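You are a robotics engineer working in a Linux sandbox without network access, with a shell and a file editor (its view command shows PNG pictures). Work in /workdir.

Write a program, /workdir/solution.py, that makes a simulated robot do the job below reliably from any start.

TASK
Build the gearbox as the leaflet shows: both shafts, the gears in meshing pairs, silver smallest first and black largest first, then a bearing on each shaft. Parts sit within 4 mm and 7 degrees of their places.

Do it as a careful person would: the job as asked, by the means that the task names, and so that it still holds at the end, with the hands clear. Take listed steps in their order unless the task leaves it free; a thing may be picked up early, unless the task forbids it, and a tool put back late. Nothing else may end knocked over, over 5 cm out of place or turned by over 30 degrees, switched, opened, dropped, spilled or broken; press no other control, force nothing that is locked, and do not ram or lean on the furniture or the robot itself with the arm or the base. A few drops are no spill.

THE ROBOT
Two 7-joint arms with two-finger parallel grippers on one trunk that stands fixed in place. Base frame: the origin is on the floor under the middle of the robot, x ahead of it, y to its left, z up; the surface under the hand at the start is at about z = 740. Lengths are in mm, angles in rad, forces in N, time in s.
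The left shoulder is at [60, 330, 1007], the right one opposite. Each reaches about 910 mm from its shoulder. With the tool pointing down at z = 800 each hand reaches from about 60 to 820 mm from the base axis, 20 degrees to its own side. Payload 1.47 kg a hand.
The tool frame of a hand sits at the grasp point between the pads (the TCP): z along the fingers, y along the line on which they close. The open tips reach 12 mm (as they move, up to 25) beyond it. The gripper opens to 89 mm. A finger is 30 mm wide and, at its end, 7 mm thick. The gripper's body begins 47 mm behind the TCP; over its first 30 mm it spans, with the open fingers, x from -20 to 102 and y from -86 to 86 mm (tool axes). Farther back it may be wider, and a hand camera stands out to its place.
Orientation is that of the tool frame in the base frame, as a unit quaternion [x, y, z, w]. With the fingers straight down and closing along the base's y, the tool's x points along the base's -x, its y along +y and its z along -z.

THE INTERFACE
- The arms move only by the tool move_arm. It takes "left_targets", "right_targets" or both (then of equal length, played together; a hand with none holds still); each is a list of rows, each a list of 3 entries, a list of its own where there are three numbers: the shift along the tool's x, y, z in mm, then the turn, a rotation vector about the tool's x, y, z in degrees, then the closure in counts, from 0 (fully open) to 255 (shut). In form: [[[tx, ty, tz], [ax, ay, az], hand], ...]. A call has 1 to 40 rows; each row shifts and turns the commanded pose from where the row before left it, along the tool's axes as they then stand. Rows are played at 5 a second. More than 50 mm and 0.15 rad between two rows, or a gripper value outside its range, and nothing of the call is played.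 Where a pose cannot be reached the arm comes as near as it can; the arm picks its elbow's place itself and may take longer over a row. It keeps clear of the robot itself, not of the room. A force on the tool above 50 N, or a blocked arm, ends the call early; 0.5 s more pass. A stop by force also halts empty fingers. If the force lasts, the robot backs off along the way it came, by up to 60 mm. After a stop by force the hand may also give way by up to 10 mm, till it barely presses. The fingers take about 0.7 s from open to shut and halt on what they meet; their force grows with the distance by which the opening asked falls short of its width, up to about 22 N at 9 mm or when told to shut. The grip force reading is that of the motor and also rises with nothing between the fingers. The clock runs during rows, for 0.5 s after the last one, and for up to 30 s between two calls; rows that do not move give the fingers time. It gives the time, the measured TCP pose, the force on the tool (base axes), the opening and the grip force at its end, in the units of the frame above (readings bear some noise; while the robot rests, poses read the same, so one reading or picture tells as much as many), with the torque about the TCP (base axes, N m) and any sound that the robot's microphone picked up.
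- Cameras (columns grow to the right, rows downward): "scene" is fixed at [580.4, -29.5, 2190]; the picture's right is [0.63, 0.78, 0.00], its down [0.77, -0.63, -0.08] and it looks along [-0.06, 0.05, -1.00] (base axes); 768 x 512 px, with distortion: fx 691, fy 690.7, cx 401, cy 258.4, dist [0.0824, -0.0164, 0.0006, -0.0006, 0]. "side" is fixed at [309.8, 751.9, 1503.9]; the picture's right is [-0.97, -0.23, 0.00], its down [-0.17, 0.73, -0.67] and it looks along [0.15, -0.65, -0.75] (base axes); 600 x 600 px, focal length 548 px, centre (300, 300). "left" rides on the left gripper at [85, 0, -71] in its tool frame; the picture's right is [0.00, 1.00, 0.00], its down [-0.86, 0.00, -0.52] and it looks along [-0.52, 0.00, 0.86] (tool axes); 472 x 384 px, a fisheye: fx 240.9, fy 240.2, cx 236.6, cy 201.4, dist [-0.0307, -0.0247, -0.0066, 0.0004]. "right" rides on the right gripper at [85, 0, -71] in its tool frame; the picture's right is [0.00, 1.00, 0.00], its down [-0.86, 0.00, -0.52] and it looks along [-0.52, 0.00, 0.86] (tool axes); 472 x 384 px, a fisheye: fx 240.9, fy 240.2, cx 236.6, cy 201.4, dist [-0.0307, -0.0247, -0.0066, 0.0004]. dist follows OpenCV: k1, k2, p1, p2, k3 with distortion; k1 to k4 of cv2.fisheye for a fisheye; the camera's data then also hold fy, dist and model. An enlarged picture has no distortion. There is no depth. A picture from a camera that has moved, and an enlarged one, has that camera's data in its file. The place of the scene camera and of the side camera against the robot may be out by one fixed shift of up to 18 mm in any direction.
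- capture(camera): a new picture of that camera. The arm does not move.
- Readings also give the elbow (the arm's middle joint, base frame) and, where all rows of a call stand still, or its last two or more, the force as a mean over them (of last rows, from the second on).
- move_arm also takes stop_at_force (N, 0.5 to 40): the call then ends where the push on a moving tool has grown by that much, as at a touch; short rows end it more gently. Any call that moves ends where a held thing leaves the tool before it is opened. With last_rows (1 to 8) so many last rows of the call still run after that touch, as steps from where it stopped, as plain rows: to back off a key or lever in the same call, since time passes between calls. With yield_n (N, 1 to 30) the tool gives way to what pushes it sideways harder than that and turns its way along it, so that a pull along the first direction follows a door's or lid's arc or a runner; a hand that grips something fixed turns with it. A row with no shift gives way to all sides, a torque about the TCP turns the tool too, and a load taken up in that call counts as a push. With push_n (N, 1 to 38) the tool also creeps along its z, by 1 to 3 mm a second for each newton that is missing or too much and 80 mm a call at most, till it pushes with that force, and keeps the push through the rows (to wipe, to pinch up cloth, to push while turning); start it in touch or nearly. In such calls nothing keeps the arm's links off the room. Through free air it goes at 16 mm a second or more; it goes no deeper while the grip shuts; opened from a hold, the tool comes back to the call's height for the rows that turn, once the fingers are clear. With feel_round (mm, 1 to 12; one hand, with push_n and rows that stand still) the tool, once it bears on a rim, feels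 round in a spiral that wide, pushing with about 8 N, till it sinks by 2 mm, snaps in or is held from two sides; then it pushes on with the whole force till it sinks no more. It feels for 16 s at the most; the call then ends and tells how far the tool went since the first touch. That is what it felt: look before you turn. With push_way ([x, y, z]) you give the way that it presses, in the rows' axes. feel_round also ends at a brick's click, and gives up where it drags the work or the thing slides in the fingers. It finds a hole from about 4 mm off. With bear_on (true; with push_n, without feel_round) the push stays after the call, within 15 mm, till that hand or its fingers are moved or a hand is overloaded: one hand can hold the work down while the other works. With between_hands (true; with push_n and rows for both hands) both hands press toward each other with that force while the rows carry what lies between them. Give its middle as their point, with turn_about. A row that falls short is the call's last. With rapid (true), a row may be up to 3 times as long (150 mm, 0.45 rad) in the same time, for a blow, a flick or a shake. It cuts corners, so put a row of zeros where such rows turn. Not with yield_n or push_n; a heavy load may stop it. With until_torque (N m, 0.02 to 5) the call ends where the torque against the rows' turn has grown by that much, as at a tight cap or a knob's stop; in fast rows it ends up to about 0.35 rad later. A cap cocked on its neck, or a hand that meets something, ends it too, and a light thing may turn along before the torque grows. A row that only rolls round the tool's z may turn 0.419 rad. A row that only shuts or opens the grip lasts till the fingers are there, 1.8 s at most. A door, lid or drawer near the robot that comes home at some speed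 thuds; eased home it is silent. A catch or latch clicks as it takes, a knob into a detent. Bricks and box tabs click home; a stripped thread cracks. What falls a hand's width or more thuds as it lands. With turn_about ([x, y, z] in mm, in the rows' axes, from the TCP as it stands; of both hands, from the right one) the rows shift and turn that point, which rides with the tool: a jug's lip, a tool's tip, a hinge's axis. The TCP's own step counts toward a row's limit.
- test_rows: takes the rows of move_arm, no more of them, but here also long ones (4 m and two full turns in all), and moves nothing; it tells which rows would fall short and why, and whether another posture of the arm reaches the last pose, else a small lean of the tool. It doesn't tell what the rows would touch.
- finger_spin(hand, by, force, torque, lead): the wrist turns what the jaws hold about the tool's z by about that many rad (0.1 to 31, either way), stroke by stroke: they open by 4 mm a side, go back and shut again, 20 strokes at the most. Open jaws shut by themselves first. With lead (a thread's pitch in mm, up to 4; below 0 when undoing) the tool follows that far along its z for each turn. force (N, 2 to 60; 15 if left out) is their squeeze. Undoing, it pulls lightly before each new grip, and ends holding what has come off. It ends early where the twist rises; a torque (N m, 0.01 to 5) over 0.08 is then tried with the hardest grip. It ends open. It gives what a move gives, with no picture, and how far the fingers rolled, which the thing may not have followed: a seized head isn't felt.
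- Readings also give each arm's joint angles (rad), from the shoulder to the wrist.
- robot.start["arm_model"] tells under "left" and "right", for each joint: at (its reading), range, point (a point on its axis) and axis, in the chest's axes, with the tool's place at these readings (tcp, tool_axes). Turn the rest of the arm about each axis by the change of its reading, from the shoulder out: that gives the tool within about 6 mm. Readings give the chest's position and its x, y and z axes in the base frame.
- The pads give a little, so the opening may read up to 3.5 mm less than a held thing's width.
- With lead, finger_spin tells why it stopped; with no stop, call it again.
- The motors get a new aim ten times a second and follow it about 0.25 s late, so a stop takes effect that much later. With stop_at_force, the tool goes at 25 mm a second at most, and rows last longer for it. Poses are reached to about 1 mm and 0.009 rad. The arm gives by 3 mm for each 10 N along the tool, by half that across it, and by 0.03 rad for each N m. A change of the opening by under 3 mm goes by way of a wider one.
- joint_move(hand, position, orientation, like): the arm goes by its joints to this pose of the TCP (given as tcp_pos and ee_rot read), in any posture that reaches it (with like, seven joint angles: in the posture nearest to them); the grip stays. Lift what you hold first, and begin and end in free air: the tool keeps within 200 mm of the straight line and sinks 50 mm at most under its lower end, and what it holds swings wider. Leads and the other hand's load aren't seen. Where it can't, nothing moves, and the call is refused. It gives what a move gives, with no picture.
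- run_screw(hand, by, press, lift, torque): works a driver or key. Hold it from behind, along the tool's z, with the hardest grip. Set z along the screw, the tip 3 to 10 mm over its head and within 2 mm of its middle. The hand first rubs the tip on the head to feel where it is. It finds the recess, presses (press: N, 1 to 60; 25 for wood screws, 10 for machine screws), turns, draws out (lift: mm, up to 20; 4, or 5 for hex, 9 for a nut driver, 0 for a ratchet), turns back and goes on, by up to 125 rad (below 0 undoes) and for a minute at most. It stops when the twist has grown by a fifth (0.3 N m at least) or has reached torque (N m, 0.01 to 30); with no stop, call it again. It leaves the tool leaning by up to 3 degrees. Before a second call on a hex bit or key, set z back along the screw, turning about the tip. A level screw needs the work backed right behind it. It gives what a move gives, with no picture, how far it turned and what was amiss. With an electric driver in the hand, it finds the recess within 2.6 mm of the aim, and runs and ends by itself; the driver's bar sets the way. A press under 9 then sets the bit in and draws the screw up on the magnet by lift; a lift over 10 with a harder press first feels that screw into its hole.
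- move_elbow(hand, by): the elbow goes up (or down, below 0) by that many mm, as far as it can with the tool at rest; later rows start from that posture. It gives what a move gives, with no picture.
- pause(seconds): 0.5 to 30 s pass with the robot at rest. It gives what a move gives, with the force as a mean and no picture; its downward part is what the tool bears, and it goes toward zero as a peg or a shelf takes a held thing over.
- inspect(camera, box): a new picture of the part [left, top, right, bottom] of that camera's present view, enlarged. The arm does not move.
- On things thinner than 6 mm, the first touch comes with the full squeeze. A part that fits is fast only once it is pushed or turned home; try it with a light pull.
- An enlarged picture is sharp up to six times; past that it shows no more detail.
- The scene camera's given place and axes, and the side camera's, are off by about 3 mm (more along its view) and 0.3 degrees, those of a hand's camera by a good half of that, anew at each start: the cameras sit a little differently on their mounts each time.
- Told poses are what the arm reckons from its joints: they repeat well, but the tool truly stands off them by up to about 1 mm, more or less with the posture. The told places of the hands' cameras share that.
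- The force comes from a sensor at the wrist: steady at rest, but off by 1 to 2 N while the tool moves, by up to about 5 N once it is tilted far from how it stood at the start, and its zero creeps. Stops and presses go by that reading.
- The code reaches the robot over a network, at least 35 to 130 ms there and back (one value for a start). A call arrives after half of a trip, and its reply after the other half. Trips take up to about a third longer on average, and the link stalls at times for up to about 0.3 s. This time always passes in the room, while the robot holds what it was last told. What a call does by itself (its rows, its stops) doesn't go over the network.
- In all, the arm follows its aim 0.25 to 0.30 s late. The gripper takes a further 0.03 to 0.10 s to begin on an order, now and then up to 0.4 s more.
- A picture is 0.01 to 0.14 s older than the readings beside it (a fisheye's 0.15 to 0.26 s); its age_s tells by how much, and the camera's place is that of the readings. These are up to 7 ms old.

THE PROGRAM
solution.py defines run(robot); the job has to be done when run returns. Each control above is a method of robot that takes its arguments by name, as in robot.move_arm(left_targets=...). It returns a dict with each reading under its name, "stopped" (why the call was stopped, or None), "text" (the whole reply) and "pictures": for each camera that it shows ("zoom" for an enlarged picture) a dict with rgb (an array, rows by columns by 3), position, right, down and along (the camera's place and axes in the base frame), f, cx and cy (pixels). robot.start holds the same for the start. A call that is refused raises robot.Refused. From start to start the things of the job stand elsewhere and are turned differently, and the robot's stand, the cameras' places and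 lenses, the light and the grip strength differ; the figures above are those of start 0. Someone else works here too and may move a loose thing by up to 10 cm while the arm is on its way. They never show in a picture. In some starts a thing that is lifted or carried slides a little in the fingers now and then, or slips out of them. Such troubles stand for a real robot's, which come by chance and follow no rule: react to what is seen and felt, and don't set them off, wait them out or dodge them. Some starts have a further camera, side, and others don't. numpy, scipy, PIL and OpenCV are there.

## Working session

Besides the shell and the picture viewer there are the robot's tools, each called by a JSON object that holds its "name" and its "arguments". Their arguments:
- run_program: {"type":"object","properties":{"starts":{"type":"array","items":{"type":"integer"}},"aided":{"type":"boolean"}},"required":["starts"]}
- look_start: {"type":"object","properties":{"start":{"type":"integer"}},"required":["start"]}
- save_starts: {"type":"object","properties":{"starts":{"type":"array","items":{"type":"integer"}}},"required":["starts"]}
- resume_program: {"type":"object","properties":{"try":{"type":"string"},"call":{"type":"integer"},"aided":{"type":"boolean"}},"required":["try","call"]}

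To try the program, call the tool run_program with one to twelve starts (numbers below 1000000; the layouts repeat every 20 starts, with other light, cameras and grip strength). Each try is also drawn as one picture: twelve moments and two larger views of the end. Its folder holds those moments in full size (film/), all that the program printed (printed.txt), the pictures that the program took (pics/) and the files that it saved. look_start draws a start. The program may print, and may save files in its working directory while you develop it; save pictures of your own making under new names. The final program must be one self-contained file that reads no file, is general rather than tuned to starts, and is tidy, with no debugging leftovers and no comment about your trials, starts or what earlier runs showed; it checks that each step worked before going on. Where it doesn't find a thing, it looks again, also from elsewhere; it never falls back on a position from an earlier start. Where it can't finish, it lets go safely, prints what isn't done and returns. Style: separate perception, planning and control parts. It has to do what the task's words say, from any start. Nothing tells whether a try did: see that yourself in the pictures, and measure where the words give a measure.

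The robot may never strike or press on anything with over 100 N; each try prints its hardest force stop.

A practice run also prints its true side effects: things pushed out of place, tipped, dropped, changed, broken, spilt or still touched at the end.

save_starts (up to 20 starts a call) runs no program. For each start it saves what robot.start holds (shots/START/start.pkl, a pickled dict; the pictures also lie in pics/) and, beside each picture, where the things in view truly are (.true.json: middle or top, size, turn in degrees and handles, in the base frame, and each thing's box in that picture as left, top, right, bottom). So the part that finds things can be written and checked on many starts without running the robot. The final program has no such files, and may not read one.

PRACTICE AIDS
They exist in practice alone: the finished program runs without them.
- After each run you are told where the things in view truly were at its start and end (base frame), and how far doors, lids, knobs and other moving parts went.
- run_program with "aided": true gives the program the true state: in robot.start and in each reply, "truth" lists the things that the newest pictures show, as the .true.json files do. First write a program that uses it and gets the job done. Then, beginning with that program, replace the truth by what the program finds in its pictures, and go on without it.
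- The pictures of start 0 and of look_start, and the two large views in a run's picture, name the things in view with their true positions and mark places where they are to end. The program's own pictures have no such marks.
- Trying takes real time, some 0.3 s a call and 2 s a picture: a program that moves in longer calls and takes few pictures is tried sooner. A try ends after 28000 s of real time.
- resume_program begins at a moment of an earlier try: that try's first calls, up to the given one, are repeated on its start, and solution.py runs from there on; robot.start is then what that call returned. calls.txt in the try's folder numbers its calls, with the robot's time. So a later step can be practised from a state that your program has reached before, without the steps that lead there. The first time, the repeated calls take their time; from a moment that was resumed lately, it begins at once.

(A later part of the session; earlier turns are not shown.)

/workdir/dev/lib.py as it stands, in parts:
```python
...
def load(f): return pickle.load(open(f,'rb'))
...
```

View /workdir/start0/pics/000_scene.png

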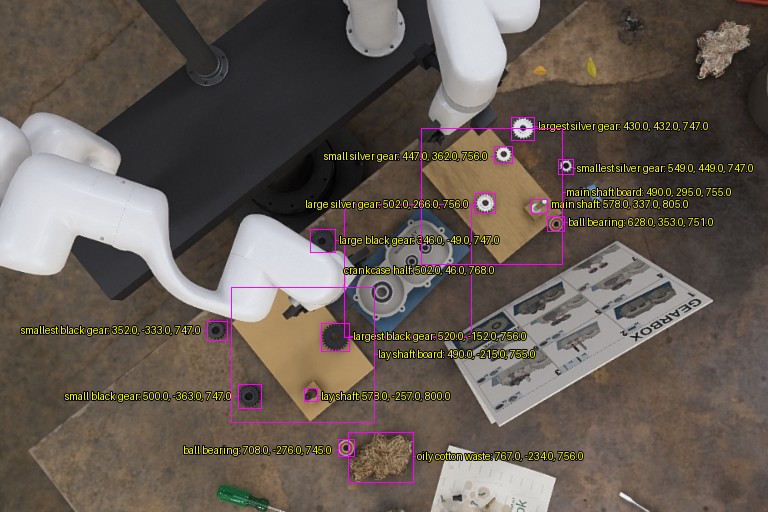

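```bash
cd /workdir; ls runs/011_start8 | head -20; ls runs/011_start8/film; for s in 1 2 3 4 5 6 7 8 9 10; do echo "== $s"; head -c 1500 runs/011_start$s/printed.txt; done; sed -n 1,75p runs/011_start1/log.txt | cut -c1-220
```

```text
calls.txt
film
film.png
log.txt
pics
printed.txt
solution.py
v001.pkl
v002.pkl
v003.pkl
v004.pkl
v005.pkl
v006.pkl
v007.pkl
v008.pkl
v009.pkl
v010.pkl
v011.pkl
v012.pkl
v013.pkl
00_0s.png
01_15s.png
02_49s.png
03_66s.png
04_99s.png
05_125s.png
06_145s.png
07_182s.png
08_217s.png
09_259s.png
10_325s.png
11_370s.png
== 1
The gearbox is built.
== 2
smallest black gear on the lay seat: the right arm fell 33 mm short
smallest black gear on the lay seat: the right arm fell 26 mm short
smallest black gear on the lay seat: the right arm fell 33 mm short
smallest black gear on the lay seat: the right arm fell 30 mm short
smallest black gear on the lay seat: the right arm fell 32 mm short
smallest black gear on the lay seat: the smallest black gear sits badly in the fingers
smallest black gear on the lay seat: no pose is in reach to fit the smallest black gear
smallest black gear on the lay seat: no pose is in reach to fit the smallest black gear
Stopped: the smallest black gear could not be fitted
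Not done: smallest black gear on the lay seat, ball bearing on the main seat, ball bearing on the lay seat
== 3
smallest black gear on the lay seat: the right arm cannot reach a pose to look from
smallest black gear on the lay seat: the right arm cannot reach a pose to look from
smallest black gear on the lay seat: the right arm cannot reach a pose to look from
smallest black gear on the lay seat: the right arm cannot reach a pose to look from
smallest black gear on the lay seat: the right arm cannot reach a pose to look from
smallest black gear on the lay seat: the right arm cannot reach a pose to look from
smallest black gear on the lay seat: the right arm cannot reach a pose to look from
smallest black gear on the lay seat: the right arm cannot reach a pose to look from
Stopped: the smallest black gear could not be fitted
Not done: smallest black gear on the lay seat, ball bearing on the main seat, ball bearing on the lay seat
== 4
largest black gear on the lay seat: the largest black gear slipped out of the fingers
ball bearing on the lay seat: there is no room to grip the ball bearing
ball bearing on the lay seat: there is no room to grip the ball bearing
ball bearing on the lay seat: there is no room to grip the ball bearing
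ball bearing on the lay seat: there is no room to grip the ball bearing
ball bearing on the lay seat: there is no room to grip the ball bearing
ball bearing on the lay seat: there is no room to grip the ball bearing
ball bearing on the lay seat: there is no room to grip the ball bearing
ball bearing on the lay seat: there is no room to grip the ball bearing
Stopped: the ball bearing could not be fitted
Not done: ball bearing on the lay seat
== 5
lay shaft on the lay seat: the lay shaft sits badly in the fingers
lay shaft on the lay seat: the right arm cannot reach a pose to look from
lay shaft on the lay seat: the right arm cannot reach a pose to look from
lay shaft on the lay seat: the right arm cannot reach a pose to look from
lay shaft on the lay seat: the right arm cannot reach a pose to look from
lay shaft on the lay seat: the right arm cannot reach a pose to look from
lay shaft on the lay seat: the right arm cannot reach a pose to look from
lay shaft on the lay seat: the right arm cannot reach a pose to look from
Stopped: the lay shaft could not be fitted
Not done: lay shaft on the lay seat, smallest silver gear on the main seat, largest black gear on the lay seat, small silver gear on the main seat, large black gear on the lay seat, large silver gear on the main seat, small black gear on the lay seat, largest silver gear on the main seat, smallest black gear on the lay seat, ball bearing on the main seat, ball bearing on the lay seat
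== 6
lay shaft on the lay seat: the lay shaft does not sit in its place
lay shaft on the lay seat: the right arm cannot reach a pose to look from
lay shaft on the lay seat: the right arm cannot reach a pose to look from
lay shaft on the lay seat: the right arm cannot reach a pose to look from
lay shaft on the lay seat: the right arm cannot reach a pose to look from
lay shaft on the lay seat: the right arm cannot reach a pose to look from
lay shaft on the lay seat: the right arm cannot reach a pose to look from
lay shaft on the lay seat: the right arm cannot reach a pose to look from
Stopped: the lay shaft could not be fitted
Not done: lay shaft on the lay seat, smallest silver gear on the main seat, largest black gear on the lay seat, small silver gear on the main seat, large black gear on the lay seat, large silver gear on the main seat, small black gear on the lay seat, largest silver gear on the main seat, smallest black gear on the lay seat, ball bearing on the main seat, ball bearing on the lay seat
== 7
smallest silver gear on the main seat: the fingers met something on the way to the smallest silver gear
smallest silver gear on the main seat: the fingers met something on the way to the smallest silver gear
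smallest silver gear on the main seat: the fingers met something on the way to the smallest silver gear
smallest silver gear on the main seat: the fingers met something on the way to the smallest silver gear
smallest silver gear on the main seat: the fingers met something on the way to the smallest silver gear
smallest silver gear on the main seat: the fingers met something on the way to the smallest silver gear
smallest silver gear on the main seat: the fingers met something on the way to the smallest silver gear
ball bearing on the lay seat: the ball bearing slipped out of the fingers
ball bearing on the lay seat: the right arm cannot reach a pose to look from
ball bearing on the lay seat: the right arm cannot reach a pose to look from
ball bearing on the lay seat: the right arm cannot reach a pose to look from
ball bearing on the lay seat: the right arm cannot reach a pose to look from
ball bearing on the lay seat: the right arm cannot reach a pose to look from
ball bearing on the lay seat: the right arm cannot reach a pose to look from
ball bearing on the lay seat: the right arm cannot reach a pose to look from
Stopped: the ball bearing could not be fitted
Not done: ball bearing on the lay seat
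== 8
main shaft on the main seat: the main shaft sits badly in the fingers
Stopped: the main shaft is not to be found
Not done: main shaft on the main seat, lay shaft on the lay seat, smallest silver gear on the main seat, largest black gear on the lay seat, small silver gear on the main seat, large black gear on the lay seat, large silver gear on the main seat, small black gear on the lay seat, largest silver gear on the main seat, smallest black gear on the lay seat, ball bearing on the main seat, ball bearing on the lay seat
== 9
lay shaft on the lay seat: the lay shaft sits badly in the fingers
lay shaft on the lay seat: the right arm was stopped: stopped in row 2 (right hand): the force on the tool passed its limit at 65 N (the readings are from after the stop); the commanded pose is now the measured one
lay shaft on the lay seat: the right arm was stopped: stopped in row 2 (right hand): the force on the tool passed its limit at 63 N (the readings are from after the stop); the commanded pose is now the measured one
lay shaft on the lay seat: the right arm was stopped: stopped in row 2 (right hand): the force on the tool passed its limit at 65 N (the readings are from after the stop); the commanded pose is now the measured one
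lay shaft on the lay seat: the right arm was stopped: stopped in row 7 (right hand): the force on the tool passed its limit at 50 N (the readings are from after the stop); the commanded pose is now the measured one
lay shaft on the lay seat: the right arm was stopped: stopped in row 2 (right hand): the force on the tool passed its limit at 58 N (the readings are from after the stop); the commanded pose is now the measured one
lay shaft on the lay seat: the right arm was stopped: stopped in row 2 (right hand): the force on the tool passed its limit at 65 N (the readings are from after the stop); the commanded pose is now the measured one
lay shaft on the lay seat: the right arm was stopped: stopped in row 7 (right hand): the force on the tool passed its limit at 50 N (the readin== 10
The gearbox is built.
  play l t4 n13 <[ 200.  630. 1030.] tilt 0.0 yaw -90.0> err [ 0.8  0.  -0.4]/0.1 j7 -1.91 el 1165 F [0. 0. 0.] op 88.9 
  play r t8 n13 <[ 200. -630. 1030.] tilt 0.0 yaw 90.0> err [-1.  -0.1  0.9]/0.2 j7 -1.89 el 1158 F [ 0.  1. -0.] op 88.9 
  play l t15 n17 <[415.87 -44.8  930.  ] tilt 0.0 yaw -90.0> err [-0.07 -0.7   0.4 ]/0.2 j7 -0.77 el 1284 F [-0.  0.  0.] op 88.9 
  look_wide v001
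  play l t19 n13 <[415.87 -44.8  930.  ] tilt 0.0 yaw 180.0> err [ 0.23 -0.8   0.7 ]/0.3 j7 -2.31 el 1284 F [-0.  0. -0.] op 88.9 
  look_wide v002
  play l t26 n24 <[415.87 -44.8  930.  ] tilt 0.0 yaw -0.0> err [-0.67 -0.1   0.5 ]/0.3 j7 0.79 el 1284 F [-0.  0.  0.] op 88.9 
  look_wide v003
  calibrate_camera <[ 1.93 -1.77 -2.3 ] tilt 0.2 yaw -0.0><[433.79 -66.07 776.  ] tilt 0.0 yaw -85.6>
  parts_on [<ball bearing [ 675.31 -265.24  745.  ] tilt 0.0 yaw 0.0 sc 0.97>, <ball bearing [597.05 295.96 754.  ] tilt 0.0 yaw 0.0 sc 0.97>, <smallest silver gear [270.87 221.28 747.  ] tilt 0.0 yaw -5.3 sc 0.83>, <lay
  survey case <[433.79 -66.07 776.  ] tilt 0.0 yaw -85.6> leaflet <[653.37  90.28 740.  ] tilt 0.0 yaw -0.5> shift [16.41 -1.34 -0.02]
  play l t42 n8 <[527.67 235.63 926.  ] tilt 0.0 yaw -0.0> err [-0.37  0.47 -0.1 ]/0.2 j7 0.17 el 1296 F [-0.  0.  0.] op 88.9 
  look_at v004
  parts_on [<main shaft [528.02 235.33 771.  ] tilt 0.0 yaw 0.0 sc 0.62>]
  find <main shaft [528.02 235.33 771.  ] tilt 0.0 yaw 0.0 sc 0.62>
  play l t49 n3 <[528.02 235.33 899.  ] tilt 0.0 yaw 0.0> err [-0.72 -0.43  0.  ]/0.3 j7 0.16 el 1293 F [-0.  0. -0.] op 27.6 
  look_at v005
  play l t50 n2 <[527.81 235.78 894.  ] tilt 0.0 yaw 0.0> err [-0.81  0.42  0.2 ]/0.3 j7 0.14 el 1292 F [-0.  0. -0.] op 27.6 
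  play l t54 n15 <[527.81 235.78 834.  ] tilt 0.0 yaw 0.0> err [-0.21  0.22 -0.6 ]/0.3 j7 0.08 el 1279 F [-0.  0.  0.] op 27.6 
  play l t55 n1 <[527.81 235.78 834.  ] tilt 0.0 yaw 0.0> err [-0.01  0.22 -0.3 ]/0.3 j7 0.08 el 1279 F [0. 0. 0.] op 11.9 
  play l t56 n2 <[527.81 235.78 864.  ] tilt 0.0 yaw 0.0> err [-1.01 -0.18  0.6 ]/0.4 j7 0.12 el 1287 F [ 0.  0. -1.] op 11.9 
  pick <[ 0.26  0.   62.7 ] tilt 0.2 yaw 0.1>
  play l t60 n17 <[433.79 -66.08 905.  ] tilt 0.2 yaw 84.5> err [-0.29  0.18 -0.7 ]/0.1 j7 2.22 el 1270 F [-0.  0. -1.] op 11.9 
  look_wide v006
  find_case_again <[433.88 -66.23 776.  ] tilt 0.0 yaw -85.7>
  look_at v007
  see_held <main shaft [433.91 -68.01 840.16] tilt 5.3 yaw 84.3 sc 0.50>
  measure_held <[-1.7   0.6  64.15] tilt 5.0 yaw 0.1>
  play l t63 n6 <[433.3  -70.05 905.  ] tilt 5.0 yaw 84.4> err [-0.3  -0.25 -0.4 ]/0.3 j7 2.29 el 1261 F [-0.  0. -1.] op 11.9 
  play l t64 n2 <[433.3  -70.05 864.06] tilt 5.0 yaw 84.4> err [ 0.2  -0.15 -0.36]/0.3 j7 2.28 el 1253 F [ 0.  0. -1.] op 11.9 
  play l t66 n12 <[433.3  -70.05 858.06] tilt 5.0 yaw 84.4> err [ 0.2  -0.55  0.04]/0.3 j7 2.28 el 1252 F [-0.  0. -0.] op 11.9 stopped in row 8 (left hand): the force on the tool changed by as much as was asked; the com
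  play l t68 n6 <[433.3  -70.05 905.  ] tilt 5.0 yaw 84.4> err [-0.4  -0.05 -0.4 ]/0.3 j7 2.29 el 1262 F [-0.  0. -1.] op 11.9 
  look_wide v008
  find_case_again <[434.05 -66.12 776.  ] tilt 0.0 yaw -85.8>
  look_at v009
  see_held <main shaft [433.7  -65.64 840.56] tilt 0.2 yaw 84.4 sc 0.45>
  measure_held <[-1.28  0.83 64.18] tilt 5.0 yaw 0.1>
  play l t71 n6 <[433.2  -70.33 905.  ] tilt 5.0 yaw 84.3> err [-0.2   0.03 -0.2 ]/0.3 j7 2.29 el 1262 F [-0.  0. -1.] op 11.9 
  play l t72 n2 <[433.2  -70.33 864.05] tilt 5.0 yaw 84.3> err [-0.2   0.33 -0.25]/0.3 j7 2.29 el 1254 F [ 0.  0. -1.] op 11.9 
  play l t74 n12 <[433.2  -70.33 858.05] tilt 5.0 yaw 84.3> err [ 0.7  -0.87  0.05]/0.3 j7 2.29 el 1252 F [-0.  0.  0.] op 11.9 stopped in row 8 (left hand): the force on the tool changed by as much as was asked; the com
  play l t81 n1 <[432.1 -72.5 848.2] tilt 3.9 yaw 84.5> err [0. 0. 0.]/0.0 j7 2.29 el 1253 F [0. 0. 0.] op 11.9 stopped in row 1 (left hand): it sank and bears again, or is held from two sides; the commanded pose is now 
  play l t82 n1 <[432.1 -72.5 848.2] tilt 3.9 yaw 84.5> err [0. 0. 0.]/0.0 j7 2.29 el 1253 F [ 0.  0. -0.] op 19.9 
  play l t83 n3 <[432.1 -72.5 905. ] tilt 3.9 yaw 84.5> err [ 0.1 -0.9  0. ]/0.0 j7 2.30 el 1263 F [-0.  0. -0.] op 19.9 
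  play l t84 n1 <[432.1 -72.5 905. ] tilt 3.9 yaw 84.5> err [-0.4  0.1 -0.1]/0.0 j7 2.30 el 1264 F [ 0.  0. -0.] op 88.9 
  look_at v010
  see_fitted <main shaft [434.22 -66.47 777.21] tilt 0.2 yaw -0.0 sc 0.68>
  check OK main shaft on the main seat <[434.22 -66.47 777.21] tilt 0.2 yaw -0.0> off [ 0.17 -0.35  1.21] cpu 23
  play l t89 n18 <[ 200.  630. 1030.] tilt 0.0 yaw 90.0> err [ 0.1 -0.8  0.5]/0.0 j7 1.30 el 1144 F [-0.  0.  0.] op 88.9 
  play r t94 n16 <[432.57 -46.18 930.  ] tilt 0.0 yaw 90.0> err [ 0.03 -0.52 -0.4 ]/0.2 j7 -0.93 el 1298 F [ 0. -0.  0.] op 88.9 
  look_wide v011
  play r t97 n13 <[432.57 -46.18 930.  ] tilt 0.0 yaw 180.0> err [ 0.03 -0.72 -0.6 ]/0.1 j7 -2.50 el 1298 F [-0. -0.  0.] op 88.9 
  look_wide v012
  play r t103 n24 <[432.57 -46.18 930.  ] tilt 0.0 yaw 0.0> err [ 0.23 -0.32 -0.5 ]/0.3 j7 0.64 el 1297 F [-0. -0.  0.] op 88.9 
  look_wide v013
  calibrate_camera <[ 0.8  -1.48 -0.95] tilt 0.0 yaw -0.0><[433.2  -65.67 776.  ] tilt 0.0 yaw -85.9>
  play r t107 n9 <[ 542.13 -346.2   926.  ] tilt 0.0 yaw 0.0> err [-0.53 -1.8  -0.4 ]/0.3 j7 -0.08 el 1294 F [-0. -0.  0.] op 88.9 
  look_at v014
  parts_on [<lay shaft [ 542.16 -346.63  771.  ] tilt 0.0 yaw -0.0 sc 0.69>]
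  find <lay shaft [ 542.16 -346.63  771.  ] tilt 0.0 yaw -0.0 sc 0.69>
  play r t113 n3 <[ 542.16 -346.63  889.  ] tilt 0.0 yaw -0.0> err [-0.66 -1.07 -0.4 ]/0.4 j7 -0.10 el 1289 F [-0. -0.  0.] op 28.7 
  look_at v015
  play r t114 n2 <[ 542.57 -346.55  884.  ] tilt 0.0 yaw -0.0> err [-0.87 -0.95 -0.3 ]/0.4 j7 -0.11 el 1289 F [-0. -0.  0.] op 28.7 
  play r t115 n2 <[ 542.57 -346.55  884.  ] tilt 0.0 yaw -0.0> err [ 0.03 -0.45 -0.1 ]/0.4 j7 -0.11 el 1288 F [-0. -0.  0.] op 28.7 
  play r t119 n15 <[ 542.57 -346.55  824.  ] tilt 0.0 yaw -0.0> err [ 0.13 -0.65 -0.6 ]/0.5 j7 -0.18 el 1275 F [ 0. -0.  0.] op 28.7 
  play r t120 n1 <[ 542.57 -346.55  824.  ] tilt 0.0 yaw -0.0> err [ 0.13 -0.65 -0.6 ]/0.5 j7 -0.18 el 1275 F [-0. -1.  0.] op 14.7 
  play r t122 n2 <[ 542.57 -346.55  854.  ] tilt 0.0 yaw -0.0> err [-0.57 -0.15 -0.4 ]/0.5 j7 -0.14 el 1282 F [-0. -0. -1.] op 14.7 
  pick <[ 0.29  0.   52.4 ] tilt 0.5 yaw -0.0>
  play r t126 n17 <[ 435.97 -105.7   905.  ] tilt 0.5 yaw -85.9> err [ 0.33  0.2  -0.5 ]/0.2 j7 2.04 el 1301 F [-0. -0. -1.] op 14.7 
  look_wide v016
  find_case_again <[433.09 -66.41 776.  ] tilt 0.0 yaw -85.9>
  look_at v017
  see_held <lay shaft [ 435.64 -106.6   851.94] tilt 0.2 yaw -86.0 sc 0.47>
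  measure_held <[ 1.35  0.75 52.56] tilt 0.5 yaw -0.0>
  play r t128 n6 <[ 436.53 -105.33  905.  ] tilt 0.5 yaw -85.9> err [ 0.37  0.03 -0.9 ]/0.2 j7 2.04 el 1301 F [-0. -1. -1.] op 14.7 
  play r t130 n3 <[ 436.53 -105.33  852.57] tilt 0.5 yaw -85.9> err [ 0.37  0.43 -0.67]/0.2 j7 2.02 el 1295 F [-0. -0. -1.] op 14.7 
```

```bash
cd /workdir; grep -n -B6 -A6 "fell 33" runs/011_start2/log.txt | sed -n 1,30p | cut -c1-230; grep -i -m3 "short\|reach" runs/011_start2/calls.txt | cut -c1-400; python3 - <<'E'
import json,collections
T=json.load(open('/workdir/dev/truth.json'))
names=collections.defaultdict(list)
for s,ts in (T.items() if isinstance(T,dict) else enumerate(T)):
    for t in (ts.values() if isinstance(ts,dict) else ts):
        names[t['name']].append(t)
for n,ts in names.items():
    if 'gear' in n or 'bearing' in n: continue
    t=ts[0]; print(n,len(ts),{k:v for k,v in t.items() if k not in('name','box')})
E
```

```text
284-  look_at v053
285-  parts_on [<smallest black gear [ 312.47 -235.98  752.34] tilt 24.7 yaw -2.5 sc 0.51>]
286-  find <smallest black gear [ 312.47 -235.97  752.37] tilt 24.8 yaw -2.3 sc 0.52>
287-  play r t370 n18 <[ 280.81 -237.72  830.52] tilt 24.8 yaw 177.7> err [ 2.49  0.62 38.28]/0.2 j7 -1.75 el 902 F [ 0. -2.  0.] op 55.6 
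288-  play r t371 n2 <[ 280.81 -237.72  830.52] tilt 24.8 yaw 177.7> err [ 3.49  0.82 35.08]/0.5 j7 -1.75 el 905 F [ 0. -2.  0.] op 55.6 
289-  play r t372 n2 <[ 280.81 -237.72  830.52] tilt 24.8 yaw 177.7> err [ 3.69  1.22 32.78]/0.5 j7 -1.75 el 900 F [ 0. -1. -0.] op 55.6 
290:  !! pick Setback('the right arm fell 33 mm short')
291-  play r t373 n1 <[ 284.5 -236.5  863.3] tilt 24.8 yaw 177.7> err [0. 0. 0.]/0.5 j7 -1.75 el 901 F [-0. -1.  0.] op 63.6 
292-  play r t374 n2 <[ 271.93 -237.07  890.53] tilt 24.8 yaw 177.7> err [-0.13  0.57  0.37]/0.5 j7 -1.68 el 938 F [-0. -1. -0.] op 63.6 
293-  play r t376 n6 <[ 312.47 -235.97  905.  ] tilt 0.0 yaw 180.0> err [ 0.03  0.27 -0.4 ]/0.9 j7 -1.79 el 1036 F [ 0. -0.  0.] op 88.8 
294-  look_at v054
295-  parts_on [<smallest black gear [ 311.61 -236.15  752.12] tilt 24.5 yaw -0.7 sc 0.60>]
296-  find <smallest black gear [ 311.61 -236.15  752.12] tilt 24.5 yaw -0.7 sc 0.60>
--
308-  can_follow NO <[ 302.69 -236.37  770.33] tilt 25.8 yaw -0.4>
309-  play r t386 n8 <[ 292.33 -236.65  835.2 ] tilt 12.9 yaw -159.8> err [ 0.37 -0.65  0.  ]/0.2 j7 -2.14 el 990 F [ 0. -1.  0.] op 55.6 
310-  look_at v056
311-  play r t389 n9 <[ 276.76 -236.38  829.21] tilt 24.3 yaw 179.8> err [ 1.64  0.78 37.69]/0.4 j7 -1.74 el 905 F [ 0. -1. -0.] op 55.6 
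312-  play r t390 n2 <[ 276.76 -236.38  829.21] tilt 24.3 yaw 179.8> err [ 1.54  0.58 34.49]/0.4 j7 -1.74 el 903 F [-0. -1.  0.] op 55.6 
313-  play r t391 n2 <[ 276.76 -236.38  829.21] tilt 24.3 yaw 179.8> err [ 2.44  1.28 32.49]/0.8 j7 -1.74 el 902 F [-0. -1.  0.] op 55.6 
314:  !! pick Setback('the right arm fell 33 mm short')
315-  play r t392 n1 <[ 279.2 -235.1  861.7] tilt 24.3 yaw 179.8> err [0. 0. 0.]/0.7 j7 -1.74 el 903 F [-0. -1.  0.] op 63.6 
316-  play r t393 n2 <[ 266.87 -235.23  889.05] tilt 24.3 yaw 179.8> err [-0.17  0.13 -0.15]/0.9 j7 -1.67 el 942 F [-0. -1. -0.] op 63.6 
317-  play r t395 n6 <[ 311.24 -236.15  905.  ] tilt 0.0 yaw 180.0> err [ 0.56  0.15 -0.7 ]/0.9 j7 -1.78 el 1032 F [-0. -1.  0.] op 88.8 
318-  look_at v057
319-  parts_on [<smallest black gear [ 311.72 -236.03  752.17] tilt 24.7 yaw -0.6 sc 0.60>]
320-  find <smallest black gear [ 311.72 -236.03  752.17] tilt 24.7 yaw -0.6 sc 0.60>
crankcase half 20 {'centre': [502.0, 46.0, 768.0], 'size': [256.0, 140.0, 56.0], 'yaw': 96.0, 'tilt': 0, 'foot_top_z': [740.0, 796.0]}
main shaft 20 {'centre': [578.0, 337.0, 805.0], 'size': [20.0, 20.0, 108.0], 'yaw': -90.0, 'tilt': 0, 'foot_top_z': [751.0, 859.0]}
lay shaft 20 {'centre': [578.0, -257.0, 800.0], 'size': [20.0, 20.0, 98.0], 'yaw': -90.0, 'tilt': 0, 'foot_top_z': [751.0, 849.0]}
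lay shaft board 16 {'centre': [490.0, -215.0, 755.0], 'size': [170.0, 260.0, 31.0], 'yaw': -90.0, 'tilt': 0, 'foot_top_z': [740.0, 771.0]}
main shaft board 19 {'centre': [490.0, 295.0, 755.0], 'size': [170.0, 260.0, 31.0], 'yaw': -90.0, 'tilt': 0, 'foot_top_z': [740.0, 771.0]}
oily cotton waste 7 {'centre': [767.0, -234.0, 756.0], 'corners': [[812.0, -221.0, 748.0], [768.0, -173.0, 760.0], [735.0, -284.0, 750.0], [762.0, -296.0, 754.0]], 'top_z': 779.0}
pebble 5 {'centre': [562.0, 347.0, 742.0], 'size': [16.0, 13.0, 8.0], 'yaw': -40.0, 'tilt': 25, 'foot_top_z': [734.0, 749.0]}
sweet wrapper 3 {'centre': [583.0, 359.0, 740.0], 'corners': [[605.0, 362.0, 740.0], [567.0, 374.0, 740.0], [561.0, 356.0, 740.0], [599.0, 345.0, 740.0]], 'top_z': 740.0, 'own_corners': [[561.0, 356.0, 740.0], [599.0, 345.0, 740.0], [605.0, 362.0, 740.0], [567.0, 374.0, 740.0]], 'lies_open': 1.0}
big screwdriver 1 {'centre': [606.0, -461.0, 753.0], 'size': [236.0, 30.0, 26.0], 'yaw': 33.0, 'tilt': 0, 'foot_top_z': [740.0, 766.0]}
fallen leaf 2 {'centre': [355.0, 342.0, 742.0], 'size': [30.0, 18.0, 3.0], 'yaw': -125.0, 'tilt': 0, 'foot_top_z': [740.0, 743.0]}
```

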